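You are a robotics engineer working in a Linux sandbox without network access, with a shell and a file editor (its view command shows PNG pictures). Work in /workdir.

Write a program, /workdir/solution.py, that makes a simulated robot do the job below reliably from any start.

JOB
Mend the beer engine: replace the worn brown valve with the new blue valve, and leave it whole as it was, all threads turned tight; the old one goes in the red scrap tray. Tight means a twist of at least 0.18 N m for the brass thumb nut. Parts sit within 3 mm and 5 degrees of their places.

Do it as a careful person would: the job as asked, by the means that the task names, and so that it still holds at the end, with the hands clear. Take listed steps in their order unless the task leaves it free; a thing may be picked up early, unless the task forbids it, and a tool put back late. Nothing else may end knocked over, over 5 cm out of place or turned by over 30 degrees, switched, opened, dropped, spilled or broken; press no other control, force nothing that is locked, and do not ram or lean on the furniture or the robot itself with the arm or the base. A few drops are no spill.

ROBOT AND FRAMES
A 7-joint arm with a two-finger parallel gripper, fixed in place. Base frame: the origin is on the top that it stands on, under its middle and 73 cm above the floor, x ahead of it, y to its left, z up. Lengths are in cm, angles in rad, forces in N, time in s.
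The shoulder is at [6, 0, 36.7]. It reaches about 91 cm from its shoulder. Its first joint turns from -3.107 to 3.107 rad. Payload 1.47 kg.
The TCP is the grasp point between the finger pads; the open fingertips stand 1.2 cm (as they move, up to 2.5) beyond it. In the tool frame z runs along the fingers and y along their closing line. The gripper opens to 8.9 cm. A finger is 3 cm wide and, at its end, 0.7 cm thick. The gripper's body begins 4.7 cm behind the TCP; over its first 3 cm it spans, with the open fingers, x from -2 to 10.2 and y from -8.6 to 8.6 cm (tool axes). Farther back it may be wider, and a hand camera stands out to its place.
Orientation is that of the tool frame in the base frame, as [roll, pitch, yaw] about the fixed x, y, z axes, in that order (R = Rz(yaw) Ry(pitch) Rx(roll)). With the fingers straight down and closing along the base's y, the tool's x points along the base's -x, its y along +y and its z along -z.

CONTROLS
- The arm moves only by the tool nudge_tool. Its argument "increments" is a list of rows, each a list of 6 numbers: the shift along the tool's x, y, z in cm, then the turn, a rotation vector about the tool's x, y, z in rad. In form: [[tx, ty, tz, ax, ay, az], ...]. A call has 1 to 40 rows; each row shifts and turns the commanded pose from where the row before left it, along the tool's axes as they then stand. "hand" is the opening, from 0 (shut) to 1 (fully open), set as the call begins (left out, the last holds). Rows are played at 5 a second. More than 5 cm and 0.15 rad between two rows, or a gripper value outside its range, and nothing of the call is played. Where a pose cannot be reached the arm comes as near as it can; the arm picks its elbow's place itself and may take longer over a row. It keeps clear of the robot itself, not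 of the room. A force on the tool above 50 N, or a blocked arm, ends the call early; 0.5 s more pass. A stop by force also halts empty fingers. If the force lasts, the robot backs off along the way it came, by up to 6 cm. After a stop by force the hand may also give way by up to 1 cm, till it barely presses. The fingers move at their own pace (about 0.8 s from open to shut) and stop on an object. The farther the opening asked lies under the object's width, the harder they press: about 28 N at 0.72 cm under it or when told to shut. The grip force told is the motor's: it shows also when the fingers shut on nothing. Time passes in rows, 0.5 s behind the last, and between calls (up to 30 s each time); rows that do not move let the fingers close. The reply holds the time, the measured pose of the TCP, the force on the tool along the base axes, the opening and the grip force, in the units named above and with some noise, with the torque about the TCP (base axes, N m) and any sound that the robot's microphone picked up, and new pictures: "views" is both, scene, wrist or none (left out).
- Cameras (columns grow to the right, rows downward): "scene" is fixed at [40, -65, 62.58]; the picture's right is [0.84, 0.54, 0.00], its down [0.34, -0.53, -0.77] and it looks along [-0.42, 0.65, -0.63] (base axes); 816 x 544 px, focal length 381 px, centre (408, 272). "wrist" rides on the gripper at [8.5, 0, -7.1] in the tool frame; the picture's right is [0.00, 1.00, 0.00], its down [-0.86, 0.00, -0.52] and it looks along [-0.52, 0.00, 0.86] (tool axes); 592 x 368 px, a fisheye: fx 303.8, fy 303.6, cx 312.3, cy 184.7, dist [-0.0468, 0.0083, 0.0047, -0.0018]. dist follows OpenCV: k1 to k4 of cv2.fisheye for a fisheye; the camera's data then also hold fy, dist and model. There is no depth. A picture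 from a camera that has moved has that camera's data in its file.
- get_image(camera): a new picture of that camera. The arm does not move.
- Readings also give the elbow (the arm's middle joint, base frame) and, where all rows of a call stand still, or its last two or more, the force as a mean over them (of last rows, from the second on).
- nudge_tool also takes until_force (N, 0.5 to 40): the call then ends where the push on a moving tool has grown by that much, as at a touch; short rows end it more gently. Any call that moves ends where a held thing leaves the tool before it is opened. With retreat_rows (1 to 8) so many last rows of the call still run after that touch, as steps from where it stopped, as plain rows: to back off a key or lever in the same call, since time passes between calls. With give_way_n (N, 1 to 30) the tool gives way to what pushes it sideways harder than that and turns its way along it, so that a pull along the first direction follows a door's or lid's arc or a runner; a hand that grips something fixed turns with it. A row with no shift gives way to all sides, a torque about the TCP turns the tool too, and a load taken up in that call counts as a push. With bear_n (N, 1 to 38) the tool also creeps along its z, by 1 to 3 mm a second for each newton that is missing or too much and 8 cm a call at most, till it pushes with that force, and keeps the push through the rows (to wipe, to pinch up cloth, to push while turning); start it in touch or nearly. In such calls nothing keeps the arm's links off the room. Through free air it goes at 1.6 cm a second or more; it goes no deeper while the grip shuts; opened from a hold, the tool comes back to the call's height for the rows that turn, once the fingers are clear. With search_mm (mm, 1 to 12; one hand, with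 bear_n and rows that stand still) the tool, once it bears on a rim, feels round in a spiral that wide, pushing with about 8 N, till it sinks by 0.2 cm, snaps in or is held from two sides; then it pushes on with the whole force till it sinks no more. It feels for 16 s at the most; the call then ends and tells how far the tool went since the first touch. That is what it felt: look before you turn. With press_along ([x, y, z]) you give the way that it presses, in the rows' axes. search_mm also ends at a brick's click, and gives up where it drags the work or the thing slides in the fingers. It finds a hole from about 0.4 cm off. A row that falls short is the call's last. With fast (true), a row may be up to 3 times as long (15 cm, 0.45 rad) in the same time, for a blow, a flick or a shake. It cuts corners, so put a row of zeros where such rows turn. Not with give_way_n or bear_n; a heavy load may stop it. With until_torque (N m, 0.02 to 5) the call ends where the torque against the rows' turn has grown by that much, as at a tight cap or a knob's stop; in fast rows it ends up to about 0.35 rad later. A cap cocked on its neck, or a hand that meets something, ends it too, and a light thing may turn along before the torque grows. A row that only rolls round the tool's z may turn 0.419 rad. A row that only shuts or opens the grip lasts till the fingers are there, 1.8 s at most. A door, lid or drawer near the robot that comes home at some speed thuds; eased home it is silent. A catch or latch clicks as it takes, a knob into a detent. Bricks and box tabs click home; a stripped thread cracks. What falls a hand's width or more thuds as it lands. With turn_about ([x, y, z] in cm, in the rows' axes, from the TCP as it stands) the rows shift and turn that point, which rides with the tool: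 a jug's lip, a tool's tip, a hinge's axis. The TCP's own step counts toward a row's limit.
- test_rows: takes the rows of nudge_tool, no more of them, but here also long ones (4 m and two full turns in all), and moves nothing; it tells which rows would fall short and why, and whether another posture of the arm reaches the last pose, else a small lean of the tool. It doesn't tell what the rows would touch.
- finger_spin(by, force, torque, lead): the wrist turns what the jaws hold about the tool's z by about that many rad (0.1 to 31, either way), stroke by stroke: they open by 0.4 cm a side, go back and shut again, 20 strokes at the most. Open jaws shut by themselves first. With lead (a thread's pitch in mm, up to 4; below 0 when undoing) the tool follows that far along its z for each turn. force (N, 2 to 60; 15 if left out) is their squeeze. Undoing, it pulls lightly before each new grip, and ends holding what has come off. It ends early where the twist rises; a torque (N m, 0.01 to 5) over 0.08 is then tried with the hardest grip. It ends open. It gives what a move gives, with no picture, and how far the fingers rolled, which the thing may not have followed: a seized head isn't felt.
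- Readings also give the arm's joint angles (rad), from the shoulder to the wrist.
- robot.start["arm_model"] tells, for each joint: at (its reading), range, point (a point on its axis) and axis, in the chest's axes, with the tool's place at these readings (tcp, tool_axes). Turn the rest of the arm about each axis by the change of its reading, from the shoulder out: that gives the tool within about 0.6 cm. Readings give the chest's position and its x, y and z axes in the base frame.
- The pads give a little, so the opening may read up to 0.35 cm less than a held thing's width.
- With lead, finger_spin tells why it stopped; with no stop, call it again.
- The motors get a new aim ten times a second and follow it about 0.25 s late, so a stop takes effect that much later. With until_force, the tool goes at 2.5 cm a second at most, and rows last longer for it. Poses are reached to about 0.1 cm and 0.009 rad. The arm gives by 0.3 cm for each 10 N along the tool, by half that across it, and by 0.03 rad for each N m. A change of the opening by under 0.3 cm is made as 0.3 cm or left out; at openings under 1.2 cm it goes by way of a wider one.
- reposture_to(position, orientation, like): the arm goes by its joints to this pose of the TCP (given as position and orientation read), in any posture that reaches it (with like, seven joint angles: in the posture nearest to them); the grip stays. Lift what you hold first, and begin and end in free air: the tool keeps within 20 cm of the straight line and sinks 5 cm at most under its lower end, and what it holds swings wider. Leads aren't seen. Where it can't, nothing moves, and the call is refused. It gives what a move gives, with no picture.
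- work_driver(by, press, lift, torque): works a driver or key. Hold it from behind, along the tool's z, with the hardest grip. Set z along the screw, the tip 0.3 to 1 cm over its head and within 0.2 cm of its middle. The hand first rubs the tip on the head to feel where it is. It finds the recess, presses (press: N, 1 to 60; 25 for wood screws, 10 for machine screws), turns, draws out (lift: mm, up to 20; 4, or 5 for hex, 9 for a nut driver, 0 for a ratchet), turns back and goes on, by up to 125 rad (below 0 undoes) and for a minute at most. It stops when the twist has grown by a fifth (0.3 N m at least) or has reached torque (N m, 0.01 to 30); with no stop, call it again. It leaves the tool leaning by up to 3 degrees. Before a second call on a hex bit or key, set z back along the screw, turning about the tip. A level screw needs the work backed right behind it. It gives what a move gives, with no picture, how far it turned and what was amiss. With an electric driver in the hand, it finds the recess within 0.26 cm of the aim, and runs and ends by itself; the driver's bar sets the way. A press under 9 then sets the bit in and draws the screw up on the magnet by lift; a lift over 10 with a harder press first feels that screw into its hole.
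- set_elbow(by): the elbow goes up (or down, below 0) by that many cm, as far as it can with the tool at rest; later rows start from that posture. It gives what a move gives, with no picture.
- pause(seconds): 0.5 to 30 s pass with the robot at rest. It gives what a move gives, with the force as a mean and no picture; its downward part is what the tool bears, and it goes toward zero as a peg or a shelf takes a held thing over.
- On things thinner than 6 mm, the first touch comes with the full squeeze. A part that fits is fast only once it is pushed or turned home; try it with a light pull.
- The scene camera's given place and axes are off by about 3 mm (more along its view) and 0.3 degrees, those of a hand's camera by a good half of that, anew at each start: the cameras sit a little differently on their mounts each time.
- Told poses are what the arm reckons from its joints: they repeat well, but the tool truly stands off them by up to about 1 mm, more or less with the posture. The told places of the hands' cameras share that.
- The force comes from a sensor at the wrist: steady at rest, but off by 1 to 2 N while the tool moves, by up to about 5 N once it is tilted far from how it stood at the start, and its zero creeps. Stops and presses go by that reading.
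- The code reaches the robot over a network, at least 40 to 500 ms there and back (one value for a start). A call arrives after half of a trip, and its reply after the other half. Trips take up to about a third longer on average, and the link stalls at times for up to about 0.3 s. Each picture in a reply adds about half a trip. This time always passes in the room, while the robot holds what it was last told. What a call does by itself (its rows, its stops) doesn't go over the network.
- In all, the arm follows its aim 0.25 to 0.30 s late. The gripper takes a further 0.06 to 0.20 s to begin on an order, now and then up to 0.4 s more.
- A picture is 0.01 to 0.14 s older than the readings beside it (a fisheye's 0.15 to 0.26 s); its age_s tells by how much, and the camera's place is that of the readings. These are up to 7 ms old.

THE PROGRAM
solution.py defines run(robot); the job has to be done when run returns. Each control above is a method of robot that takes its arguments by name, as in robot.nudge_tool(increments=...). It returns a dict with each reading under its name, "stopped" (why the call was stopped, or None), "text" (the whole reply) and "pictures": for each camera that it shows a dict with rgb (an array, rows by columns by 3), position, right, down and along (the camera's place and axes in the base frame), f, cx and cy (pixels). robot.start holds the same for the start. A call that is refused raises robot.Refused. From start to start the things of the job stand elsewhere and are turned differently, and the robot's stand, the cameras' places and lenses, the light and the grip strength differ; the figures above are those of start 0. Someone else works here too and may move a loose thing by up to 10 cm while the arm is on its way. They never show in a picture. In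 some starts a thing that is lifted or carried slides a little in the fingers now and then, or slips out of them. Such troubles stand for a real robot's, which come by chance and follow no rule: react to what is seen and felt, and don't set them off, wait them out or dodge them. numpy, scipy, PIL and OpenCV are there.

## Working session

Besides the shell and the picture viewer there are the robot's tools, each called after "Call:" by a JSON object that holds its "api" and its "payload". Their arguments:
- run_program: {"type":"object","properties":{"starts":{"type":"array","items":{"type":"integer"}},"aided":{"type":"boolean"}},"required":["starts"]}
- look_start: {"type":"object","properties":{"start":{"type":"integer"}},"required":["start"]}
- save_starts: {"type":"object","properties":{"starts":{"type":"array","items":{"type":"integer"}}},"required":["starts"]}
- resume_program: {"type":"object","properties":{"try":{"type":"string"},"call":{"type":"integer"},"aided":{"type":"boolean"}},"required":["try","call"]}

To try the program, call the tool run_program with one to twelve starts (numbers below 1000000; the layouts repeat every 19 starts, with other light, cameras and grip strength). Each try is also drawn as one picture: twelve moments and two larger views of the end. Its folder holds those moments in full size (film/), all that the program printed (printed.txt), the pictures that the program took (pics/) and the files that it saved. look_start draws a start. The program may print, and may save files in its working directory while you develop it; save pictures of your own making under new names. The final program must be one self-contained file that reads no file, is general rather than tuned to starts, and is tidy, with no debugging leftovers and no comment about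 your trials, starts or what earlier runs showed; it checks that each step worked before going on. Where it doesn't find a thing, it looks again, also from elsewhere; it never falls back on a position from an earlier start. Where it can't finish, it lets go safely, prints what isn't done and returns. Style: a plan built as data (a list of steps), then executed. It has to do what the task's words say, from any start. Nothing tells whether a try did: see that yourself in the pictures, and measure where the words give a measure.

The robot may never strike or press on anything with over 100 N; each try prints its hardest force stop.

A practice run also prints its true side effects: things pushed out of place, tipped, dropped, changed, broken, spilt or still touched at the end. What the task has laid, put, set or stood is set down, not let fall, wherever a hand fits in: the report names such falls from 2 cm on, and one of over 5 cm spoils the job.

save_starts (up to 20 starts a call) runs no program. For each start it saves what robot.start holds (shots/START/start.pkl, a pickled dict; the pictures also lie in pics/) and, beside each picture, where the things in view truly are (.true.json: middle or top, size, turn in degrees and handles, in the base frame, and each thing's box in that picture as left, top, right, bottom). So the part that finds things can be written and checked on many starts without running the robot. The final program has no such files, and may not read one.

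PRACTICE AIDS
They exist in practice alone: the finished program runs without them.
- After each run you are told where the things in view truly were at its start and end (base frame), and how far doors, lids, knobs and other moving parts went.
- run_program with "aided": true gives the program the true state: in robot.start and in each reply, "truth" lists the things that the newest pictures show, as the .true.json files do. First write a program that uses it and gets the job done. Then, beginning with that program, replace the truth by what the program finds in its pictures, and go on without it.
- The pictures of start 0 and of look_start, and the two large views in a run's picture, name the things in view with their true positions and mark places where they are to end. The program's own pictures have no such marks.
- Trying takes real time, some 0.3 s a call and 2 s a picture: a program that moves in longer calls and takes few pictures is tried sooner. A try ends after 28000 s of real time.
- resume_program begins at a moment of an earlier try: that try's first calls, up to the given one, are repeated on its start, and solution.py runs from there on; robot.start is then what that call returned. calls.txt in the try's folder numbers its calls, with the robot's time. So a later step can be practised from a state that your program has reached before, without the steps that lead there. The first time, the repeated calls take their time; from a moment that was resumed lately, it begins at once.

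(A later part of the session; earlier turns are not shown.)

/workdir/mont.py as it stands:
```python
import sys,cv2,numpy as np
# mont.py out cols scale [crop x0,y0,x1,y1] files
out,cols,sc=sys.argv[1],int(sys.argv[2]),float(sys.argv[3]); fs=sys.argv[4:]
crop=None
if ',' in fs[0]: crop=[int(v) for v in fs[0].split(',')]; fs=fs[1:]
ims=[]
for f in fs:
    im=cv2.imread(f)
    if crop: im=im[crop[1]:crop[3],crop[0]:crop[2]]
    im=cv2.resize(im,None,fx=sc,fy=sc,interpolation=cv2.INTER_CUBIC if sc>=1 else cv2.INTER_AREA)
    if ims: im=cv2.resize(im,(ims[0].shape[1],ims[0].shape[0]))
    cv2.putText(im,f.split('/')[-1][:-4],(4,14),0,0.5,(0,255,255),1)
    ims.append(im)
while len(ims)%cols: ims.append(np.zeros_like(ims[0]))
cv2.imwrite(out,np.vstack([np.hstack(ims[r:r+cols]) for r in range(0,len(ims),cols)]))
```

Call:
{"api": "resume_program", "payload": {"try": "004_start4", "call": 18, "aided": true}}

```text
start 4: the program ran to its end; ended at 382 s after 17 calls; force stops 0; side effects: none; picture: runs/005_start4/film.png
truly, at the start (base frame, cm): blue valve middle [51.0, 2.4, 1.2], turned -24.0 degrees; clear barrel middle [35.0, 5.7, 6.2], turned 0.0 degrees; piston middle [35.0, 5.7, 8.7], turned 0.0 degrees; top plate middle [35.0, 5.7, 11.4], turned 0.0 degrees; brass thumb nut middle [30.4, 5.7, 12.1], turned 0.0 degrees; brass thumb nut middle [39.6, 5.7, 12.1], turned 0.0 degrees; scrap tray top [63.0, 9.2, 0.4], turned 0.0 degrees
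truly, at the end (base frame, cm): blue valve middle [51.1, 2.4, 1.2], turned -24.0 degrees; clear barrel middle [35.0, 5.7, 6.2], turned 0.0 degrees; piston middle [35.0, 5.7, 8.7], turned 0.0 degrees; top plate middle [35.0, 5.7, 11.4], turned 0.0 degrees; brass thumb nut middle [30.4, 5.7, 12.1], turned 0.0 degrees; brass thumb nut middle [39.6, 5.7, 12.7], turned 155.0 degrees; scrap tray top [63.0, 9.2, 0.4], turned 0.0 degrees; leaflet middle [41.8, 30.6, 13.3], turned -1.0 degrees; red scrap tray middle [63.0, 9.2, 1.4], turned 0.0 degrees
thumb nut', 'centre': [30.4, 5.7, 12.1], 'yaw': 0.0, 'tilt': 0, 'foot_top_z': [11.4, 12.9]}
       {'name': 'brass thumb nut', 'centre': [39.6, 5.7, 12.6], 'yaw': -4.0, 'tilt': 0, 'foot_top_z': [11.9, 13.4]}
9 finger by=-6.28 lead=-1.5 torque=0.6 > p: [39.63, 5.6, 15.17] | o: [-3.1, 0.014, -0.016] | F: [0.4, -0.1, -0.1] | mean force: [0.26, 0.05, -0.07] | width: 4.2 | g: 0.1 | fingers rolled: -6.283 | strokes: 4 T [0.01, 0.06, -0.01]
       {'name': 'brass thumb nut', 'centre': [30.4, 5.7, 12.1], 'yaw': 0.0, 'tilt': 0, 'foot_top_z': [11.4, 12.9]}
       {'name': 'brass thumb nut', 'centre': [39.6, 5.7, 12.7], 'yaw': -6.0, 'tilt': 0, 'foot_top_z': [12.0, 13.5]}
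11 finger by=-6.28 lead=-1.5 torque=0.6 > p: [39.59, 5.62, 15.32] | o: [3.112, -0.03, 2.773] | F: [0.3, 0.2, -0.1] | mean force: [0.23, 0.21, -0.44] | width: 4.2 | g: 0.0 | fingers rolled: -5.236 | strokes: 4 | stopped: it turns too hard, or the strokes slip, at about 0.46 N m T [-0.02, 0.04, -0.01]
       {'name': 'brass thumb nut', 'centre': [30.4, 5.7, 12.1], 'yaw': 0.0, 'tilt': 0, 'foot_top_z': [11.4, 12.9]}
       {'name': 'brass thumb nut', 'centre': [39.6, 5.7, 12.7], 'yaw': 155.0, 'tilt': 0, 'foot_top_z': [12.0, 13.5]}
13 finger by=-6.28 lead=-1.5 torque=0.6 > p: [39.74, 5.6, 15.52] | o: [3.119, -0.035, 2.758] | F: [0.1, 0.1, 0.1] | mean force: [0.14, 0.11, 0.01] | width: 4.2 | g: 0.0 | fingers rolled: -6.283 | strokes: 4 T [-0.02, -0.01, -0.01]
       {'name': 'brass thumb nut', 'centre': [30.4, 5.7, 12.1], 'yaw': 0.0, 'tilt': 0, 'foot_top_z': [11.4, 12.9]}
       {'name': 'brass thumb nut', 'centre': [39.6, 5.7, 12.7], 'yaw': 155.0, 'tilt': 0, 'foot_top_z': [12.0, 13.5]}
15 finger by=-6.28 lead=-1.5 torque=0.6 > p: [39.73, 5.6, 15.64] | o: [3.119, -0.044, 2.742] | F: [0.3, 0.0, 0.2] | mean force: [0.19, 0.08, 0.08] | width: 4.2 | g: 0.0 | fingers rolled: -6.283 | strokes: 4 T [-0.01, 0.04, -0.01]
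       {'name': 'brass thumb nut', 'centre': [30.4, 5.7, 12.1], 'yaw': 0.0, 'tilt': 0, 'foot_top_z': [11.4, 12.9]}
       {'name': 'brass thumb nut', 'centre': [39.6, 5.7, 12.7], 'yaw': 155.0, 'tilt': 0, 'foot_top_z': [12.0, 13.5]}
17 nudge_ views=both > p: [39.7, 5.58, 18.69] | o: [3.119, -0.044, 2.742] | F: [0.1, 0.1, -0.3] | width: 4.2 | g: 0.0 T [-0.02, 0.02, -0.01]
       {'name': 'brass thumb nut', 'centre': [30.4, 5.7, 12.1], 'yaw': 0.0, 'tilt': 0, 'foot_top_z': [11.4, 12.9]}
       {'name': 'brass thumb nut', 'centre': [39.6, 5.7, 12.7], 'yaw': 155.0, 'tilt': 0, 'foot_top_z': [12.0, 13.5]}
```

```bash
cd /workdir; cut -c1-260 runs/005_start4/printed.txt | grep -v "30.4" | head -12; cat runs/005_start4/calls.txt | tail -18 | tr '\n' ';'; P=runs/005_start4/pics; ls $P; python3 mont.py tmp/a.png 3 2 160,150,460,368 $(ls $P/*_wrist.png | tail -9)
```

```text
1 finger by=-6.28 lead=-1.5 torque=0.6 > p: [39.61, 5.68, 14.53] | o: [-3.129, 0.002, -0.01] | F: [0.1, 0.1, -0.1] | mean force: [0.07, 0.07, -0.03] | width: 4.2 | g: 0.0 | fingers rolled: -6.283 | strokes: 4 T [-0.01, 0.0, -0.02]
       {'name': 'brass thumb nut', 'centre': [39.6, 5.7, 12.3], 'yaw': -1.0, 'tilt': 0, 'foot_top_z': [11.6, 13.1]}
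3 finger by=-6.28 lead=-1.5 torque=0.6 > p: [39.68, 5.65, 14.68] | o: [-3.124, 0.009, -0.016] | F: [0.1, 0.2, 0.0] | mean force: [0.08, 0.13, -0.02] | width: 4.2 | g: 0.0 | fingers rolled: -6.283 | strokes: 4 T [-0.03, 0.0, -0.01]
       {'name': 'brass thumb nut', 'centre': [39.6, 5.7, 12.4], 'yaw': -2.0, 'tilt': 0, 'foot_top_z': [11.7, 13.2]}
5 finger by=-6.28 lead=-1.5 torque=0.6 > p: [39.7, 5.64, 14.85] | o: [-3.116, 0.008, -0.009] | F: [0.2, 0.1, 0.2] | mean force: [0.11, 0.25, 0.06] | width: 4.2 | g: 0.0 | fingers rolled: -6.283 | strokes: 4 T [-0.02, 0.02, -0.01]
       {'name': 'brass thumb nut', 'centre': [39.6, 5.7, 12.5], 'yaw': -2.0, 'tilt': 0, 'foot_top_z': [11.8, 13.3]}
7 finger by=-6.28 lead=-1.5 torque=0.6 > p: [39.7, 5.62, 15.03] | o: [-3.108, 0.012, -0.019] | F: [0.2, 0.1, 0.1] | mean force: [0.07, 0.07, 0.08] | width: 4.2 | g: 0.0 | fingers rolled: -6.283 | strokes: 4 T [-0.02, 0.0, 0.0]
       {'name': 'brass thumb nut', 'centre': [39.6, 5.7, 12.6], 'yaw': -4.0, 'tilt': 0, 'foot_top_z': [11.9, 13.4]}
9 finger by=-6.28 lead=-1.5 torque=0.6 > p: [39.63, 5.6, 15.17] | o: [-3.1, 0.014, -0.016] | F: [0.4, -0.1, -0.1] | mean force: [0.26, 0.05, -0.07] | width: 4.2 | g: 0.1 | fingers rolled: -6.283 | strokes: 4 T [0.01, 0.06, -0.01]
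       {'name': 'brass thumb nut', 'centre': [39.6, 5.7, 12.7], 'yaw': -6.0, 'tilt': 0, 'foot_top_z': [12.0, 13.5]}
11 finger by=-6.28 lead=-1.5 torque=0.6 > p: [39.59, 5.62, 15.32] | o: [3.112, -0.03, 2.773] | F: [0.3, 0.2, -0.1] | mean force: [0.23, 0.21, -0.44] | width: 4.2 | g: 0.0 | fingers rolled: -5.236 | strokes: 4 | stopped: it turns too hard, or the strokes slip, 
       {'name': 'brass thumb nut', 'centre': [39.6, 5.7, 12.7], 'yaw': 155.0, 'tilt': 0, 'foot_top_z': [12.0, 13.5]}
18 70.0 s finger_spin;19 106.9 s finger_spin;20 107.0 s get_image;21 144.0 s finger_spin;22 144.1 s get_image;23 181.0 s finger_spin;24 181.1 s get_image;25 217.9 s finger_spin;26 218.0 s get_image;27 254.9 s finger_spin;28 254.9 s get_image;29 289.6 s finger_spin;30 289.6 s get_image;31 334.3 s finger_spin;32 334.4 s get_image;33 379.9 s finger_spin;34 380.0 s get_image;35 381.8 s nudge_tool;029_wrist.json
029_wrist.png
032_wrist.json
032_wrist.png
035_wrist.json
035_wrist.png
038_wrist.json
038_wrist.png
041_wrist.json
041_wrist.png
044_wrist.json
044_wrist.png
047_wrist.json
047_wrist.png
050_wrist.json
050_wrist.png
051_scene.json
051_scene.png
051_wrist.json
051_wrist.png
```

View /workdir/tmp/a.png

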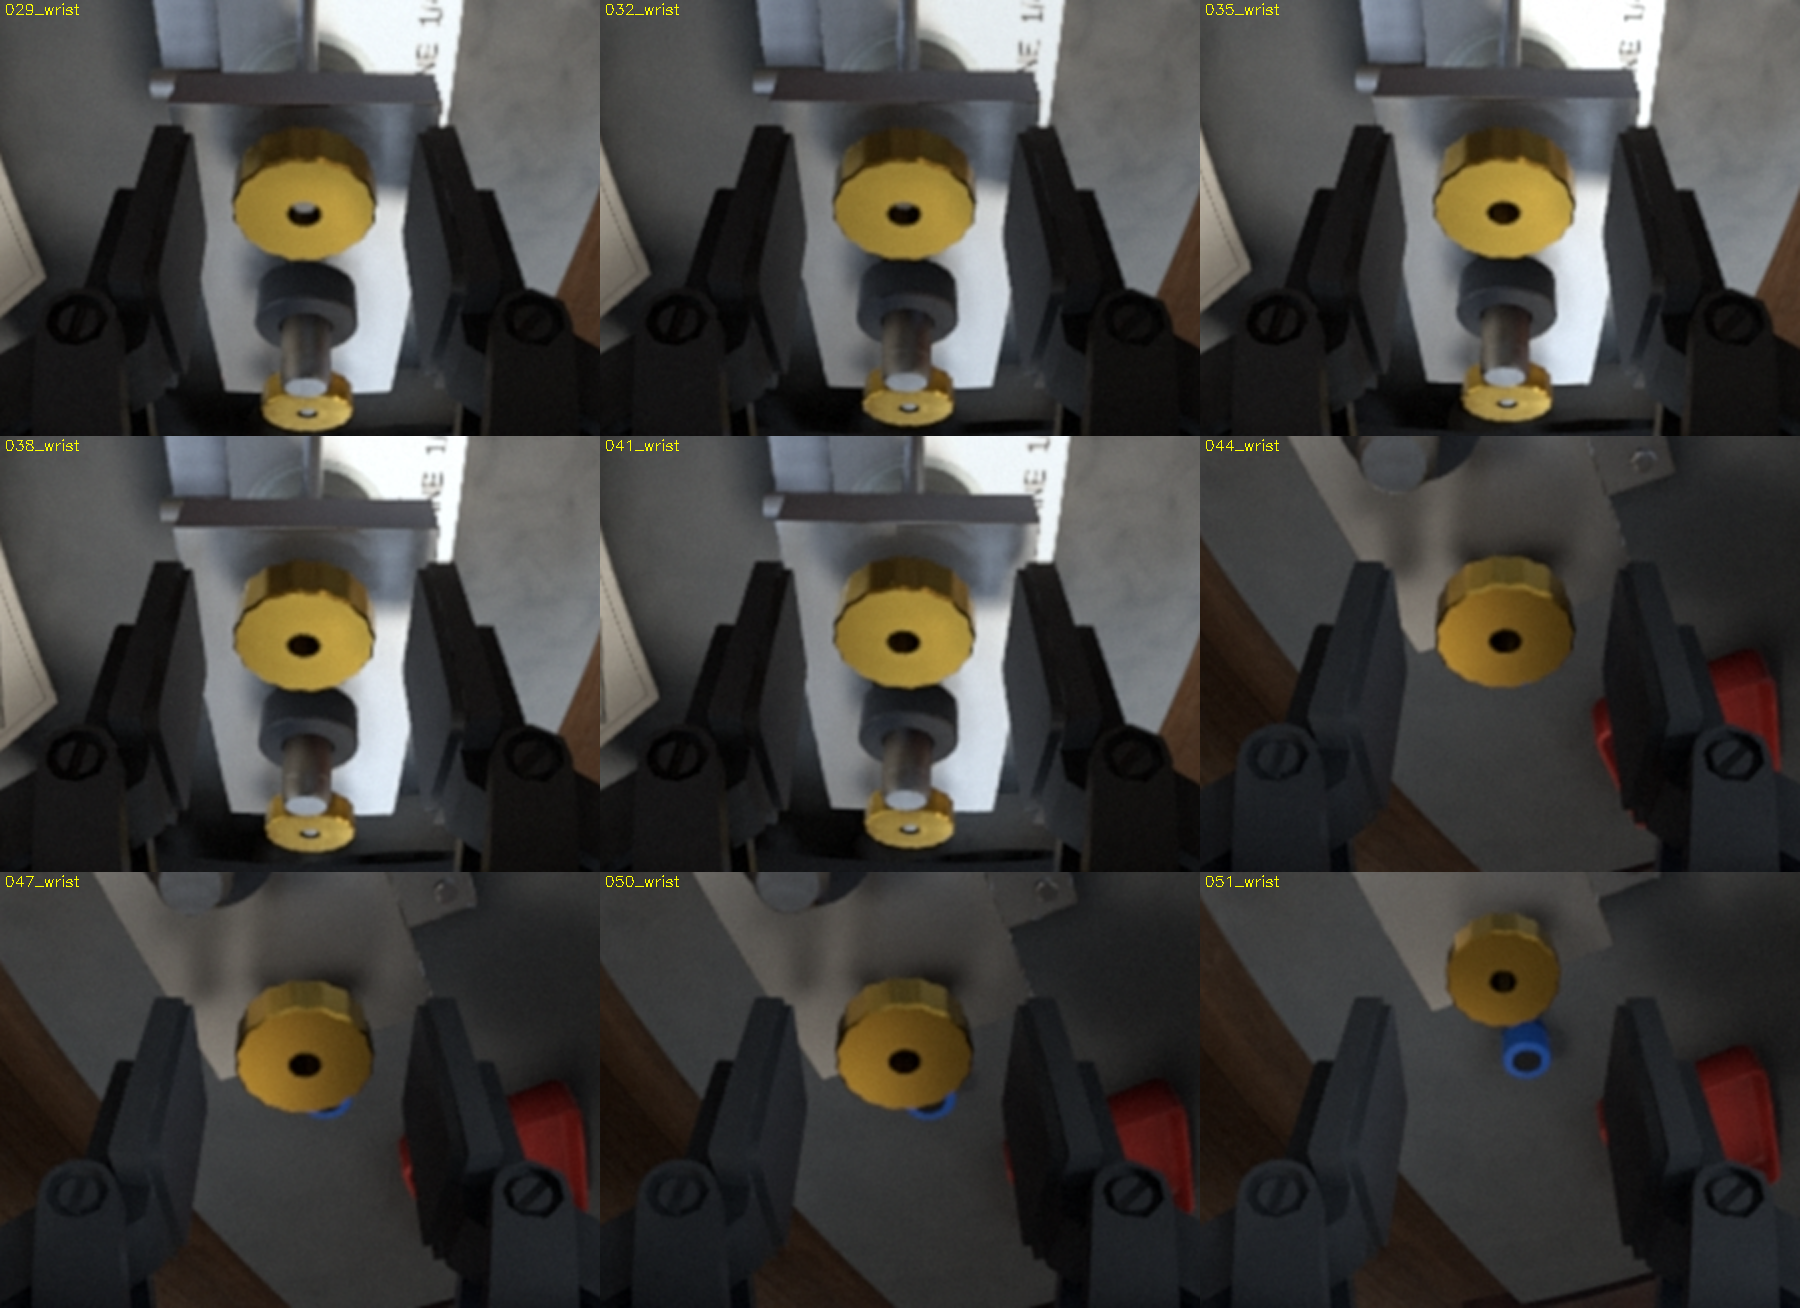

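```bash
cd /workdir; cat > lib0.py <<'E'
import numpy as np, pickle
from scipy.spatial.transform import Rotation as Rot
def rot(r): return Rot.from_euler('xyz', r['orientation']).as_matrix()
def down(yaw):
    "tool x (camera side) points along yaw"
    x=np.array([np.cos(yaw),np.sin(yaw),0]); z=np.array([0,0,-1.])
    return np.column_stack([x,np.cross(z,x),z])
SKIP=('chest','elbow','joints allow','truth','clock','joint angles','ft_torque','orientation','position')
class Arm:
    def __init__(s,robot):
        s.r=robot; s.last=robot.start; s.n=0; s.sync()
    def sync(s): s.cp=s.p; s.cR=s.R
    @property
    def p(s): return np.array(s.last['position'],float)
    @property
    def R(s): return rot(s.last)
    @property
    def F(s): return np.array(s.last.get('mean force',s.last['wrist_force']),float)
    def rows(s,p,R,step=3.0,astep=0.12):
        p0,R0=s.cp,s.cR
        rv=Rot.from_matrix(R0.T@R).as_rotvec()
        n=int(max(1,np.ceil(np.linalg.norm(p-p0)/step),np.ceil(np.linalg.norm(rv)/astep)))
        out=[];Rk=R0
        for k in range(n):
            out.append([*(Rk.T@((p-p0)/n)),*(rv/n)]); Rk=Rk@Rot.from_rotvec(rv/n).as_matrix()
        return [[float(v) for v in r] for r in out]
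    def do(s,name,quiet=False,**k):
        r=getattr(s.r,name)(**k); s.n+=1
        if name=='get_image':
            s.last=dict(s.last,truth=r.get('truth',[]),pictures=r['pictures']); return r
        s.last=r
        if not quiet:
            R=s.R
            print(s.n,'%.0fs'%r['clock'],name[:2],*['%s=%s'%(a[:7],round(b,2) if isinstance(b,float) else b) for a,b in k.items() if a!='increments'],'>',r['position'],'tilt',np.round(R[:2,2],3),'yaw %.2f q7 %.2f'%(np.arctan2(R[1,0],R[0,0]),r['joint angles'][6]),'F',s.F,'T',r['ft_torque'],'w',r['width'],'g',r['grasp_force'],' | '.join(l[:110] for l in r['text'].split('\n') if not l.startswith(SKIP+('wrist_f','mean f','width','grasp_f'))))
        return s.last
    def play(s,rows,**k):
        p0=s.cp.copy()
        s.do('nudge_tool',increments=rows,**k)
        for r in rows:
            s.cp=s.cp+s.cR@np.array(r[:3]); s.cR=s.cR@Rot.from_rotvec(r[3:]).as_matrix()
        if any(x in k for x in('bear_n','give_way_n')): s.sync()
        elif s.last['stopped']:
            d=s.cp-p0; n=np.linalg.norm(d)
            if n>0.05 and 'until_torque' not in k: s.cp=p0+d*((s.p-p0)@d)/n/n
            else: s.cp[2]=s.p[2]; s.cR=down(np.arctan2(s.R[1,0],s.R[0,0]))
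        return s.last
    def go(s,p,R=None,step=3.0,still=0,**k):
        R=s.cR if R is None else R
        rows=s.rows(np.array(p,float),R,step)+[[0]*6]*still
        while rows:
            kk=dict(k)
            if len(rows)>40: kk.pop('views',None)
            s.play(rows[:40],**kk); rows=rows[40:]
            if s.last['stopped']: break
        return s.last
    def fine(s,p,R=None,n=3,tol=0.025,**k):
        p=np.array(p,float); R=s.cR if R is None else R
        s.go(p,R,still=1,**k)
        for i in range(n):
            e=p-s.p; rv=Rot.from_matrix(R@s.R.T)
            if np.linalg.norm(e)<tol and rv.magnitude()<0.003: break
            s.go(s.cp+e,rv.as_matrix()@s.cR,still=1)
        s.cp=p; s.cR=R
    def roll(s,ang,dz=0,astep=0.41,still=0,**k):
        n=int(np.ceil(abs(ang)/astep))
        return s.play([[0,0,dz/n,0,0,ang/n]]*n+[[0]*6]*still,**k)
    def hand(s,w,n=1,**k): return s.play([[0]*6]*n,hand=w/8.89,**k)
    def truth(s,*names):
        for t in s.last.get('truth',[]):
            if not names or any(n in t['name'] for n in names): print('      ',t['name'],t.get('centre'),t['yaw'],t.get('tilt'),t.get('foot_top_z'))
E
cat > ex3.py <<'E'
def run(robot):
    a=Arm(robot)
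    R=down(0)
    a.go([39.6,5.7,25],R,hand=3.8/8.89)
    a.fine([39.6,5.7,18],R,n=4)
    a.fine([39.6,5.7,14.25],R,n=4)
    a.hand(0); a.hand(0,n=3); a.hand(3.6)
    a.roll(1.57,still=1); a.hand(0); a.hand(0,n=3); a.hand(3.6)
    a.roll(0.8,still=1)
    for i in range(9):
        a.hand(0 if i==0 else 2.5)
        a.roll(-4.7,dz=-0.075,still=2)
        if i>=6:
            a.play([[0,0,-0.1,0,0,0]]*2+[[0]*6]*3)
            if a.F[2]>-2:
                a.do('get_image',camera='wrist'); a.truth('nut')
                a.go(a.cp+[0,0,2],step=0.2,until_force=8,views='wrist'); a.truth('nut')
                if not a.last['stopped']: break
            else: a.play([[0,0,0.1,0,0,0]]*2)
        a.hand(3.6,quiet=True)
        a.roll(4.7)
E
cat lib0.py ex3.py > solution.py
```

```text
(no output)
```

Call:
{"api": "run_program", "payload": {"starts": [4], "aided": true}}

```text
start 4: the program ran to its end; ended at 117 s after 60 calls; force stops 0; side effects: engine nut is still touched; picture: runs/006_start4/film.png
truly, at the start (base frame, cm): blue valve middle [51.0, 2.4, 1.2], turned -24.0 degrees; clear barrel middle [35.0, 5.7, 6.2], turned 0.0 degrees; piston middle [35.0, 5.7, 8.7], turned 0.0 degrees; top plate middle [35.0, 5.7, 11.4], turned 0.0 degrees; brass thumb nut middle [30.4, 5.7, 12.1], turned 0.0 degrees; brass thumb nut middle [39.6, 5.7, 12.1], turned 0.0 degrees; scrap tray top [63.0, 9.2, 0.4], turned 0.0 degrees
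truly, at the end (base frame, cm): blue valve middle [51.0, 2.4, 1.2], turned -24.0 degrees; clear barrel middle [35.0, 5.7, 6.2], turned 0.0 degrees; piston middle [35.0, 5.7, 8.7], turned 0.0 degrees; top plate middle [35.0, 5.7, 11.4], turned 0.0 degrees; brass thumb nut middle [30.4, 5.7, 12.1], turned 0.0 degrees; brass thumb nut middle [39.6, 5.8, 15.1], turned -92.0 degrees; scrap tray top [63.0, 9.2, 0.4], turned 0.0 degrees; leaflet middle [41.8, 30.6, 13.3], turned -1.0 degrees; red scrap tray middle [63.0, 9.2, 1.4], turned 0.0 degrees
 g 0.0 
40 77s nu hand=0.28 > [39.67, 5.69, 14.91] tilt [-0.002  0.005] yaw -2.37 q7 2.51 F [ 0.16 -0.21  0.16] T [-0.01, -0.01, -0.02] w 2.73 g 16.7 
41 80s nu > [39.67, 5.68, 14.97] tilt [-0.002  0.004] yaw 2.33 q7 -2.17 F [0.11 0.2  0.13] T [0.04, 0.01, 0.02] w 2.73 g 16.6 
43 85s nu > [39.63, 5.71, 14.99] tilt [-0.001  0.004] yaw -2.37 q7 2.51 F [0.  0.1 0. ] T [-0.02, 0.0, 0.0] w 3.64 g 0.1 
44 86s nu hand=0.28 > [39.66, 5.68, 15.01] tilt [0.    0.003] yaw -2.37 q7 2.51 F [0.28 0.   0.06] T [-0.02, -0.01, -0.01] w 2.73 g 18.5 
45 89s nu > [39.68, 5.68, 15.09] tilt [-0.006  0.001] yaw 2.33 q7 -2.17 F [0.14 0.07 0.31] T [-0.02, 0.0, 0.01] w 2.73 g 18.8 
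46 91s nu > [39.68, 5.68, 15.09] tilt [-0.003  0.001] yaw 2.33 q7 -2.17 F [ 1.98  0.39 -5.95] T [0.0, -0.05, 0.0] w 2.73 g 18.8 
47 92s nu > [39.68, 5.68, 15.09] tilt [-0.005  0.003] yaw 2.33 q7 -2.17 F [-1.  -0.1 -0.5] T [-0.02, 0.0, 0.0] w 2.73 g 18.0 
49 96s nu > [39.61, 5.7, 15.09] tilt [0.    0.003] yaw -2.37 q7 2.51 F [ 0.1 -0.1 -0.1] T [0.0, 0.01, -0.02] w 3.64 g 0.1 
50 98s nu hand=0.28 > [39.66, 5.66, 15.1] tilt [0.002 0.003] yaw -2.37 q7 2.51 F [ 0.5  -0.29  0.17] T [-0.03, 0.01, -0.02] w 2.73 g 17.0 
51 101s nu > [39.66, 5.69, 15.17] tilt [-0.003  0.004] yaw 2.33 q7 -2.18 F [ 0.29 -0.15 -0.57] T [0.01, -0.03, 0.0] w 2.73 g 16.7 
52 103s nu > [39.66, 5.69, 15.17] tilt [-0.003  0.004] yaw 2.33 q7 -2.17 F [ 1.75  0.36 -5.9 ] T [-0.05, -0.05, 0.0] w 2.73 g 16.4 
53 104s nu > [39.66, 5.7, 15.17] tilt [-0.003  0.004] yaw 2.33 q7 -2.17 F [-0.1  0.2 -3.3] T [-0.02, -0.04, 0.0] w 2.73 g 16.1 
55 108s nu > [39.6, 5.74, 15.26] tilt [0.002 0.004] yaw -2.37 q7 2.51 F [0.1 0.1 0. ] T [-0.01, 0.01, 0.0] w 3.64 g 0.0 
56 110s nu hand=0.28 > [39.65, 5.69, 15.25] tilt [0.002 0.004] yaw -2.37 q7 2.51 F [ 0.16 -0.11  0.06] T [-0.05, -0.04, -0.01] w 2.73 g 15.9 
57 113s nu > [39.61, 5.69, 15.35] tilt [-0.002 -0.   ] yaw 2.33 q7 -2.16 F [ 0.14  0.01 -0.15] T [-0.01, -0.03, -0.01] w 2.73 g 17.0 
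58 115s nu > [39.64, 5.7, 15.53] tilt [-0.002 -0.   ] yaw 2.33 q7 -2.16 F [-0.05  0.03 -0.55] T [-0.02, -0.02, -0.01] w 2.73 g 16.6 
       brass thumb nut [30.4, 5.7, 12.1] 0.0 0 [11.4, 12.9]
       brass thumb nut [39.6, 5.7, 13.0] -92.0 0 [12.3, 13.8]
60 117s nu until_f=8 views=wrist > [39.63, 5.72, 17.57] tilt [-0.002 -0.   ] yaw 2.33 q7 -2.16 F [ 0.   0.1 -0.6] T [-0.03, -0.02, -0.01] w 2.73 g 16.6 
       brass thumb nut [30.4, 5.7, 12.1] 0.0 0 [11.4, 12.9]
       brass thumb nut [39.6, 5.8, 15.1] -92.0 0 [14.3, 15.8]
```

```bash
cd /workdir; cut -c1-220 runs/006*/printed.txt
```

```text
1 6s nu hand=0.43 > [39.68, 5.69, 25.03] tilt [ 0.    -0.004] yaw 0.00 q7 0.09 F [ 0.1 -0.1  0.1] T [0.01, -0.01, 0.0] w 3.74 g 0.1 
2 8s nu > [39.61, 5.7, 17.97] tilt [-0.002 -0.004] yaw -0.00 q7 0.12 F [0.  0.  0.1] T [0.01, -0.01, 0.0] w 3.74 g 0.0 
3 8s nu > [39.61, 5.68, 17.98] tilt [0.003 0.006] yaw -0.00 q7 0.11 F [-0.2  0.2  0. ] T [-0.04, -0.04, 0.0] w 3.74 g 0.1 
4 10s nu > [39.63, 5.7, 18.09] tilt [-0.    -0.004] yaw -0.00 q7 0.12 F [-0.2  0.   0. ] T [-0.01, -0.03, 0.0] w 3.74 g 0.0 
5 10s nu > [39.61, 5.7, 17.98] tilt [-0.    -0.004] yaw -0.00 q7 0.12 F [-0.1  0.1 -0.1] T [-0.01, -0.03, -0.01] w 3.74 g 0.1 
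6 12s nu > [39.61, 5.69, 17.98] tilt [0.003 0.006] yaw 0.01 q7 0.10 F [ 0.  -0.1 -0.1] T [0.0, -0.02, -0.02] w 3.74 g 0.1 
7 13s nu > [39.59, 5.69, 14.24] tilt [-0.     0.006] yaw 0.00 q7 0.14 F [0.2 0.  0.3] T [0.0, 0.03, -0.01] w 3.74 g 0.0 
8 14s nu > [39.6, 5.71, 14.25] tilt [-0.003 -0.004] yaw -0.00 q7 0.16 F [0.1 0.1 0.1] T [-0.01, 0.01, -0.01] w 3.74 g 0.1 
9 15s nu > [39.58, 5.69, 14.23] tilt [-0.     0.006] yaw 0.00 q7 0.14 F [ 0.  -0.1 -0.1] T [0.0, -0.03, -0.01] w 3.74 g 0.0 
10 16s nu > [39.58, 5.71, 14.23] tilt [ 0.004 -0.007] yaw -0.00 q7 0.17 F [-0.1  0.   0. ] T [0.0, -0.02, 0.0] w 3.74 g 0.0 
11 17s nu > [39.59, 5.69, 14.23] tilt [0.    0.006] yaw -0.00 q7 0.15 F [-0.2  0.   0. ] T [0.0, -0.02, -0.01] w 3.74 g 0.2 
12 18s nu hand=0.0 > [39.59, 5.68, 14.23] tilt [0.    0.004] yaw -0.00 q7 0.15 F [-0.12 -0.54  0.13] T [-0.06, -0.02, -0.08] w 2.8 g 28.1 
13 19s nu hand=0.0 > [39.59, 5.68, 14.23] tilt [0.    0.004] yaw -0.00 q7 0.15 F [-0.05 -1.    0.1 ] T [0.19, 0.02, 0.03] w 2.8 g 27.9 
14 20s nu hand=0.4 > [39.66, 5.76, 14.23] tilt [0.    0.004] yaw -0.00 q7 0.15 F [-0.13 -0.52  0.05] T [0.02, 0.0, -0.01] w 3.6 g 0.0 
15 22s nu > [39.61, 5.76, 14.29] tilt [0.    0.004] yaw -1.57 q7 1.72 F [-0.1  0.  -0.1] T [-0.01, -0.02, -0.01] w 3.6 g 0.1 
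16 23s nu hand=0.0 > [39.66, 5.76, 14.31] tilt [0.002 0.004] yaw -1.57 q7 1.72 F [0.84 0.04 0.22] T [-0.05, 0.11, -0.02] w 2.8 g 27.8 
17 24s nu hand=0.0 > [39.66, 5.76, 14.31] tilt [0.002 0.004] yaw -1.57 q7 1.72 F [1.96 0.13 0.8 ] T [0.0, -0.28, -0.02] w 2.8 g 28.0 
18 26s nu hand=0.4 > [39.65, 5.76, 14.29] tilt [0.004 0.004] yaw -1.57 q7 1.72 F [ 0.5   0.13 -0.04] T [-0.04, 0.0, -0.01] w 3.6 g 0.0 
19 27s nu > [39.59, 5.7, 14.26] tilt [-0.002  0.003] yaw -2.37 q7 2.51 F [-0.1  0.1 -0.1] T [-0.03, -0.03, -0.01] w 3.6 g 0.1 
20 28s nu hand=0.0 > [39.62, 5.68, 14.27] tilt [-0.     0.002] yaw -2.37 q7 2.52 F [ 0.56 -0.63 -0.06] T [-0.19, -0.04, -0.08] w 2.73 g 28.0 
21 32s nu > [39.66, 5.71, 14.33] tilt [-0.002  0.001] yaw 2.33 q7 -2.17 F [ 0.69 -0.11 -1.1 ] T [0.0, -0.03, 0.02] w 2.73 g 28.2 
23 37s nu > [39.63, 5.76, 14.36] tilt [-0.  0.] yaw -2.37 q7 2.53 F [ 0.   0.1 -0.1] T [-0.02, -0.02, -0.01] w 3.64 g 0.1 
24 39s nu hand=0.28 > [39.69, 5.71, 14.37] tilt [0.001 0.002] yaw -2.37 q7 2.52 F [ 1.35 -0.99 -0.08] T [0.02, 0.04, 0.01] w 2.69 g 16.3 
25 42s nu > [39.68, 5.68, 14.45] tilt [-0.     0.003] yaw 2.34 q7 -2.18 F [ 2.91 -1.8  -1.66] T [0.0, -0.01, -0.03] w 2.69 g 16.4 
27 47s nu > [39.55, 5.7, 14.49] tilt [-0.004  0.004] yaw -2.37 q7 2.52 F [-0.2 -0.2  0. ] T [0.02, -0.02, -0.02] w 3.64 g 0.0 
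28 49s nu hand=0.28 > [39.68, 5.7, 14.52] tilt [0.    0.003] yaw -2.37 q7 2.52 F [ 0.23 -0.28  0.19] T [-0.03, -0.02, 0.0] w 2.69 g 16.8 
29 52s nu > [39.65, 5.68, 14.6] tilt [-0.003  0.002] yaw 2.33 q7 -2.18 F [ 2.37 -1.55 -0.73] T [-0.08, -0.02, -0.04] w 2.73 g 17.6 
31 56s nu > [39.67, 5.71, 14.66] tilt [0.003 0.004] yaw -2.37 q7 2.52 F [0. 0. 0.] T [0.0, -0.01, -0.01] w 3.64 g 0.0 
32 58s nu hand=0.28 > [39.69, 5.71, 14.66] tilt [-0.002  0.006] yaw -2.37 q7 2.51 F [ 1.41 -1.2   0.06] T [0.06, 0.01, 0.0] w 2.73 g 16.3 
33 61s nu > [39.68, 5.64, 14.74] tilt [-0.001  0.002] yaw 2.33 q7 -2.17 F [ 2.34 -1.83 -0.99] T [-0.04, 0.02, -0.03] w 2.73 g 16.4 
35 66s nu > [39.62, 5.72, 14.71] tilt [0.002 0.005] yaw -2.37 q7 2.51 F [-0.2  0.1 -0.3] T [-0.03, -0.04, -0.03] w 3.64 g 0.1 
36 68s nu hand=0.28 > [39.66, 5.69, 14.73] tilt [0.002 0.005] yaw -2.37 q7 2.51 F [ 0.27 -0.21  0.07] T [-0.01, 0.0, -0.01] w 2.73 g 16.0 
37 71s nu > [39.67, 5.66, 14.82] tilt [-0.001  0.003] yaw 2.33 q7 -2.18 F [ 2.36 -1.34 -1.49] T [-0.08, -0.01, -0.04] w 2.73 g 16.5 
39 75s nu > [39.68, 5.72, 14.9] tilt [-0.003  0.006] yaw -2.37 q7 2.51 F [0.  0.2 0. ] T [-0.03, 0.0, -0.01] w 3.64 g 0.0 
40 77s nu hand=0.28 > [39.67, 5.69, 14.91] tilt [-0.002  0.005] yaw -2.37 q7 2.51 F [ 0.16 -0.21  0.16] T [-0.01, -0.01, -0.02] w 2.73 g 16.7 
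41 80s nu > [39.67, 5.68, 14.97] tilt [-0.002  0.004] yaw 2.33 q7 -2.17 F [0.11 0.2  0.13] T [0.04, 0.01, 0.02] w 2.73 g 16.6 
43 85s nu > [39.63, 5.71, 14.99] tilt [-0.001  0.004] yaw -2.37 q7 2.51 F [0.  0.1 0. ] T [-0.02, 0.0, 0.0] w 3.64 g 0.1 
44 86s nu hand=0.28 > [39.66, 5.68, 15.01] tilt [0.    0.003] yaw -2.37 q7 2.51 F [0.28 0.   0.06] T [-0.02, -0.01, -0.01] w 2.73 g 18.5 
45 89s nu > [39.68, 5.68, 15.09] tilt [-0.006  0.001] yaw 2.33 q7 -2.17 F [0.14 0.07 0.31] T [-0.02, 0.0, 0.01] w 2.73 g 18.8 
46 91s nu > [39.68, 5.68, 15.09] tilt [-0.003  0.001] yaw 2.33 q7 -2.17 F [ 1.98  0.39 -5.95] T [0.0, -0.05, 0.0] w 2.73 g 18.8 
47 92s nu > [39.68, 5.68, 15.09] tilt [-0.005  0.003] yaw 2.33 q7 -2.17 F [-1.  -0.1 -0.5] T [-0.02, 0.0, 0.0] w 2.73 g 18.0 
49 96s nu > [39.61, 5.7, 15.09] tilt [0.    0.003] yaw -2.37 q7 2.51 F [ 0.1 -0.1 -0.1] T [0.0, 0.01, -0.02] w 3.64 g 0.1 
50 98s nu hand=0.28 > [39.66, 5.66, 15.1] tilt [0.002 0.003] yaw -2.37 q7 2.51 F [ 0.5  -0.29  0.17] T [-0.03, 0.01, -0.02] w 2.73 g 17.0 
51 101s nu > [39.66, 5.69, 15.17] tilt [-0.003  0.004] yaw 2.33 q7 -2.18 F [ 0.29 -0.15 -0.57] T [0.01, -0.03, 0.0] w 2.73 g 16.7 
52 103s nu > [39.66, 5.69, 15.17] tilt [-0.003  0.004] yaw 2.33 q7 -2.17 F [ 1.75  0.36 -5.9 ] T [-0.05, -0.05, 0.0] w 2.73 g 16.4 
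53 104s nu > [39.66, 5.7, 15.17] tilt [-0.003  0.004] yaw 2.33 q7 -2.17 F [-0.1  0.2 -3.3] T [-0.02, -0.04, 0.0] w 2.73 g 16.1 
55 108s nu > [39.6, 5.74, 15.26] tilt [0.002 0.004] yaw -2.37 q7 2.51 F [0.1 0.1 0. ] T [-0.01, 0.01, 0.0] w 3.64 g 0.0 
56 110s nu hand=0.28 > [39.65, 5.69, 15.25] tilt [0.002 0.004] yaw -2.37 q7 2.51 F [ 0.16 -0.11  0.06] T [-0.05, -0.04, -0.01] w 2.73 g 15.9 
57 113s nu > [39.61, 5.69, 15.35] tilt [-0.002 -0.   ] yaw 2.33 q7 -2.16 F [ 0.14  0.01 -0.15] T [-0.01, -0.03, -0.01] w 2.73 g 17.0 
58 115s nu > [39.64, 5.7, 15.53] tilt [-0.002 -0.   ] yaw 2.33 q7 -2.16 F [-0.05  0.03 -0.55] T [-0.02, -0.02, -0.01] w 2.73 g 16.6 
       brass thumb nut [30.4, 5.7, 12.1] 0.0 0 [11.4, 12.9]
       brass thumb nut [39.6, 5.7, 13.0] -92.0 0 [12.3, 13.8]
60 117s nu until_f=8 views=wrist > [39.63, 5.72, 17.57] tilt [-0.002 -0.   ] yaw 2.33 q7 -2.16 F [ 0.   0.1 -0.6] T [-0.03, -0.02, -0.01] w 2.73 g 16.6 
       brass thumb nut [30.4, 5.7, 12.1] 0.0 0 [11.4, 12.9]
       brass thumb nut [39.6, 5.8, 15.1] -92.0 0 [14.3, 15.8]
```

```bash
cd /workdir
cat > ex4.py <<'E'
def run(robot):
    a=Arm(robot); a.cR=down(2.33)
    R=down(0)
    def put(p,zt,w):
        a.go([p[0],p[1],a.cp[2]],quiet=True)
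        a.go([p[0],p[1],zt+1],quiet=True)
        a.go([p[0],p[1],zt-0.5],step=0.15,until_force=3)
        a.hand(w,n=2,quiet=True)
        a.go([p[0],p[1],zt+4],views='wrist',quiet=True)
    a.go([39.6,5.7,19],R,quiet=True)
    put([47,-5],3,4.5); a.truth('nut')
    a.go([47,-5,19],quiet=True); a.go([30.4,5.7,19],R,hand=3.7/8.89,quiet=True)
    a.roll(2.2,quiet=True)
    a.go([30.4,5.7,14.25],quiet=True)
    for i in range(9):
        a.hand(2.4,quiet=True)
        a.roll(-4.7,dz=-0.075,astep=0.7,fast=True,quiet=i>1)
        if i==8: break
        a.hand(3.6,quiet=True)
        a.roll(4.7,astep=1.0,fast=True,quiet=i>1)
    a.go(a.cp+[0,0,2],step=0.2,until_force=8)
    a.go([30.4,5.7,19],R,quiet=True)
    put([52,-6],3,4.5); a.truth('nut')
    a.go([52,-6,20],quiet=True); a.go([35,5.7,20],R,hand=6.8/8.89,views='wrist',quiet=True)
    a.fine([35,5.7,12.65],R,n=1,quiet=True)
    a.hand(5.0,n=3,views='wrist')
    a.go(a.cp+[0,0,2],step=0.3,until_force=10); 
    a.go(a.cp+[0,0,3.5],step=0.5,until_force=10,views='both'); a.truth('plate','piston','barrel')
    put([36,-7],2.4,6.8); a.truth('plate')
    a.go([36,-7,20],quiet=True); a.go([35,5.7,20],R,hand=2.8/8.89,views='wrist',quiet=True)
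    a.fine([35,5.7,13.5],R,n=1,quiet=True)
    a.hand(0,n=3,views='wrist')
    for i in range(4):
        a.go(a.cp+[0,0,[0.5,1,3,6.5][i]],step=0.4,until_force=25,views='both'); a.truth('piston','barrel')
E
cat lib0.py ex4.py > solution.py
```

```text
(no output)
```

Call:
{"api": "resume_program", "payload": {"try": "006_start4", "call": 60, "aided": true}}

```text
start 4: the program crashed; ended at 139 s after 12 calls; force stops 0; side effects: engine nut is still touched; picture: runs/007_start4/film.png
truly, at the start (base frame, cm): blue valve middle [51.0, 2.4, 1.2], turned -24.0 degrees; clear barrel middle [35.0, 5.7, 6.2], turned 0.0 degrees; piston middle [35.0, 5.7, 8.7], turned 0.0 degrees; top plate middle [35.0, 5.7, 11.4], turned 0.0 degrees; brass thumb nut middle [30.4, 5.7, 12.1], turned 0.0 degrees; brass thumb nut middle [39.6, 5.7, 12.1], turned 0.0 degrees; scrap tray top [63.0, 9.2, 0.4], turned 0.0 degrees
truly, at the end (base frame, cm): blue valve middle [51.0, 2.4, 1.2], turned -24.0 degrees; clear barrel middle [35.0, 5.7, 6.2], turned 0.0 degrees; piston middle [35.0, 5.7, 8.7], turned 0.0 degrees; top plate middle [35.0, 5.7, 11.4], turned 0.0 degrees; brass thumb nut middle [30.4, 5.7, 12.1], turned 0.0 degrees; brass thumb nut middle [47.0, -4.8, 0.8], turned 134.0 degrees; scrap tray top [63.0, 9.2, 0.4], turned 0.0 degrees; leaflet middle [41.8, 30.6, 13.3], turned -1.0 degrees; red scrap tray middle [63.0, 9.2, 1.4], turned 0.0 degrees
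4 128s nu until_f=3 > [47.06, -4.83, 3.22] tilt [-0.002  0.006] yaw 0.00 q7 -0.05 F [0.4 0.1 0.2] T [-0.04, 0.0, 0.0] w 2.73 g 15.7 stopped in row 7: the force on the tool changed by as much as was asked; the commanded pose now lies on the ro
       brass thumb nut [30.4, 5.7, 12.1] 0.0 0 [11.4, 12.9]
       brass thumb nut [47.0, -4.8, 0.8] 134.0 0 [0.0, 1.5]
Traceback (most recent call last):
  File "solution.py", line 87, in run
    a.roll(-4.7,dz=-0.075,astep=0.7,fast=True,quiet=i>1)
    ~~~~~~^^^^^^^^^^^^^^^^^^^^^^^^^^^^^^^^^^^^^^^^^^^^^^
  File "solution.py", line 66, in roll
    return s.play([[0,0,dz/n,0,0,ang/n]]*n+[[0]*6]*still,**k)
           ~~~~~~^^^^^^^^^^^^^^^^^^^^^^^^^^^^^^^^^^^^^^^^^^^^
  File "solution.py", line 38, in play
    s.do('nudge_tool',increments=rows,**k)
    ~~~~^^^^^^^^^^^^^^^^^^^^^^^^^^^^^^^^^^
  File "solution.py", line 28, in do
    r=getattr(s.r,name)(**k); s.n+=1
Refused: row 1 steps farther than a row can; nothing moved
```

```bash
cd /workdir; cut -c1-200 runs/007*/printed.txt | head -24
```

```text
4 128s nu until_f=3 > [47.06, -4.83, 3.22] tilt [-0.002  0.006] yaw 0.00 q7 -0.05 F [0.4 0.1 0.2] T [-0.04, 0.0, 0.0] w 2.73 g 15.7 stopped in row 7: the force on the tool changed by as much as was as
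       brass thumb nut [30.4, 5.7, 12.1] 0.0 0 [11.4, 12.9]
       brass thumb nut [47.0, -4.8, 0.8] 134.0 0 [0.0, 1.5]
Traceback (most recent call last):
  File "solution.py", line 87, in run
    a.roll(-4.7,dz=-0.075,astep=0.7,fast=True,quiet=i>1)
    ~~~~~~^^^^^^^^^^^^^^^^^^^^^^^^^^^^^^^^^^^^^^^^^^^^^^
  File "solution.py", line 66, in roll
    return s.play([[0,0,dz/n,0,0,ang/n]]*n+[[0]*6]*still,**k)
           ~~~~~~^^^^^^^^^^^^^^^^^^^^^^^^^^^^^^^^^^^^^^^^^^^^
  File "solution.py", line 38, in play
    s.do('nudge_tool',increments=rows,**k)
    ~~~~^^^^^^^^^^^^^^^^^^^^^^^^^^^^^^^^^^
  File "solution.py", line 28, in do
    r=getattr(s.r,name)(**k); s.n+=1
```

```bash
cd /workdir; tail -3 runs/007*/calls.txt; python3 - <<'E'
s=open('ex4.py').read()
i=s.index("    a.go([39.6,5.7,19]"); j=s.index("    for i in range(9)")
s=s[:i]+s[j:]
s=s.replace("a.cR=down(2.33)","a.cR=down(-2.2); a.cp=np.array([30.4,5.7,14.25]); a.hand(3.6,quiet=True); a.fine(a.cp,n=2)").replace(",astep=0.7,fast=True","").replace(",astep=1.0,fast=True","")
open('ex4.py','w').write(s)
E
cat lib0.py ex4.py > solution.py
```

```text
69 136.9 s nudge_tool
70 138.0 s nudge_tool
71 139.4 s nudge_tool
```

Call:
{"api": "resume_program", "payload": {"try": "007_start4", "call": 71, "aided": true}}

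```text
start 4: the program ran to its end; ended at 272 s after 66 calls; force stops 0; side effects: engine piston is still touched; picture: runs/008_start4/film.png
truly, at the start (base frame, cm): blue valve middle [51.0, 2.4, 1.2], turned -24.0 degrees; clear barrel middle [35.0, 5.7, 6.2], turned 0.0 degrees; piston middle [35.0, 5.7, 8.7], turned 0.0 degrees; top plate middle [35.0, 5.7, 11.4], turned 0.0 degrees; brass thumb nut middle [30.4, 5.7, 12.1], turned 0.0 degrees; brass thumb nut middle [39.6, 5.7, 12.1], turned 0.0 degrees; scrap tray top [63.0, 9.2, 0.4], turned 0.0 degrees
truly, at the end (base frame, cm): blue valve middle [51.0, 2.4, 1.2], turned -24.0 degrees; clear barrel middle [34.9, 5.7, 6.2], turned 0.0 degrees; piston middle [35.0, 5.6, 18.3], turned 0.0 degrees; top plate middle [36.0, -7.1, 1.2], turned 0.0 degrees; brass thumb nut middle [51.8, -5.9, 0.8], turned 135.0 degrees; brass thumb nut middle [47.0, -4.8, 0.8], turned 134.0 degrees; worn brown valve middle [35.0, 5.7, 3.2], turned 0.0 degrees; scrap tray top [63.0, 9.2, 0.4], turned 0.0 degrees; leaflet middle [41.8, 30.6, 13.3], turned -1.0 degrees; red scrap tray middle [63.0, 9.2, 1.4], turned 0.0 degrees
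uch as was asked; the commanded pose now lies on the r
       brass thumb nut [51.8, -5.9, 0.8] 135.0 0 [0.0, 1.5]
       brass thumb nut [47.0, -4.8, 0.8] 134.0 0 [0.0, 1.5]
49 242s nu > [34.97, 5.67, 12.71] tilt [-0.002 -0.006] yaw -0.00 q7 0.15 F [ 0.3  0.1 -0.1] T [-0.02, 0.03, -0.01] w 6.75 g 0.1 
50 244s nu hand=0.56 views=wrist > [34.96, 5.67, 12.7] tilt [-0.002 -0.007] yaw -0.00 q7 0.15 F [0.17 0.21 0.04] T [-0.04, -0.01, -0.01] w 5.6 g 17.1 
51 246s nu until_f=10 > [34.98, 5.71, 14.72] tilt [-0.002 -0.007] yaw -0.00 q7 0.12 F [ 0.2  0.3 -2.2] T [-0.05, 0.02, -0.02] w 5.6 g 16.8 
52 248s nu until_f=10 views=both > [35.0, 5.72, 18.16] tilt [-0.    -0.007] yaw -0.00 q7 0.10 F [ 0.2  0.  -2.4] T [0.0, 0.02, -0.02] w 5.6 g 16.8 
       clear barrel [35.0, 5.7, 6.2] 0.0 0 [2.2, 10.2]
       piston [35.0, 5.7, 8.7] 0.0 0 [2.9, 14.4]
       top plate [35.0, 5.7, 16.9] 0.0 0 [15.7, 18.1]
55 254s nu until_f=3 > [35.91, -7.07, 2.48] tilt [-0.002 -0.004] yaw -0.00 q7 -0.17 F [ 0.1  0.1 -2.3] T [-0.03, 0.0, -0.02] w 5.6 g 16.3 stopped in row 9: the force on the tool changed by as much as was asked; the commanded pose now lies on the ro
       top plate [36.0, -7.1, 1.2] 0.0 0 [0.0, 2.4]
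61 262s nu > [35.1, 5.66, 13.51] tilt [-0.    -0.004] yaw -0.00 q7 0.13 F [ 0.3  0.1 -0.2] T [-0.01, 0.03, 0.0] w 2.8 g 0.1 
62 263s nu hand=0.0 views=wrist > [35.09, 5.67, 13.5] tilt [-0.    -0.004] yaw -0.00 q7 0.13 F [ 0.19  0.24 -0.07] T [0.01, 0.03, 0.0] w 1.19 g 28.0 
63 264s nu until_f=25 views=both > [35.05, 5.66, 13.96] tilt [-0.    -0.004] yaw -0.00 q7 0.12 F [ 0.2  0.1 -1.3] T [-0.02, 0.02, -0.01] w 1.19 g 28.0 
       clear barrel [35.0, 5.7, 6.2] 0.0 0 [2.2, 10.2]
       piston [35.0, 5.7, 9.1] 0.0 0 [3.4, 14.9]
64 266s nu until_f=25 views=both > [35.02, 5.66, 15.04] tilt [-0.    -0.004] yaw -0.00 q7 0.11 F [ 0.4  0.1 -1.4] T [-0.02, 0.04, 0.0] w 1.19 g 27.6 
       clear barrel [35.0, 5.7, 6.2] 0.0 0 [2.2, 10.2]
       piston [34.9, 5.6, 8.9] 0.0 0 [3.1, 14.6]
65 268s nu until_f=25 views=both > [35.07, 5.67, 17.97] tilt [-0.    -0.004] yaw -0.00 q7 0.09 F [ 0.1  0.2 -1.6] T [-0.05, 0.02, 0.0] w 1.19 g 27.8 
       clear barrel [35.0, 5.7, 6.2] 0.0 0 [2.2, 10.2]
       piston [35.0, 5.7, 11.8] 0.0 0 [6.1, 17.6]
66 272s nu until_f=25 views=both > [35.09, 5.61, 24.45] tilt [-0.002 -0.004] yaw -0.00 q7 0.08 F [ 0.2  0.1 -1.6] T [-0.02, 0.02, -0.01] w 1.19 g 28.4 
       clear barrel [34.9, 5.7, 6.2] 0.0 0 [2.2, 10.2]
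       piston [35.0, 5.6, 18.3] 0.0 0 [12.5, 24.0]
```

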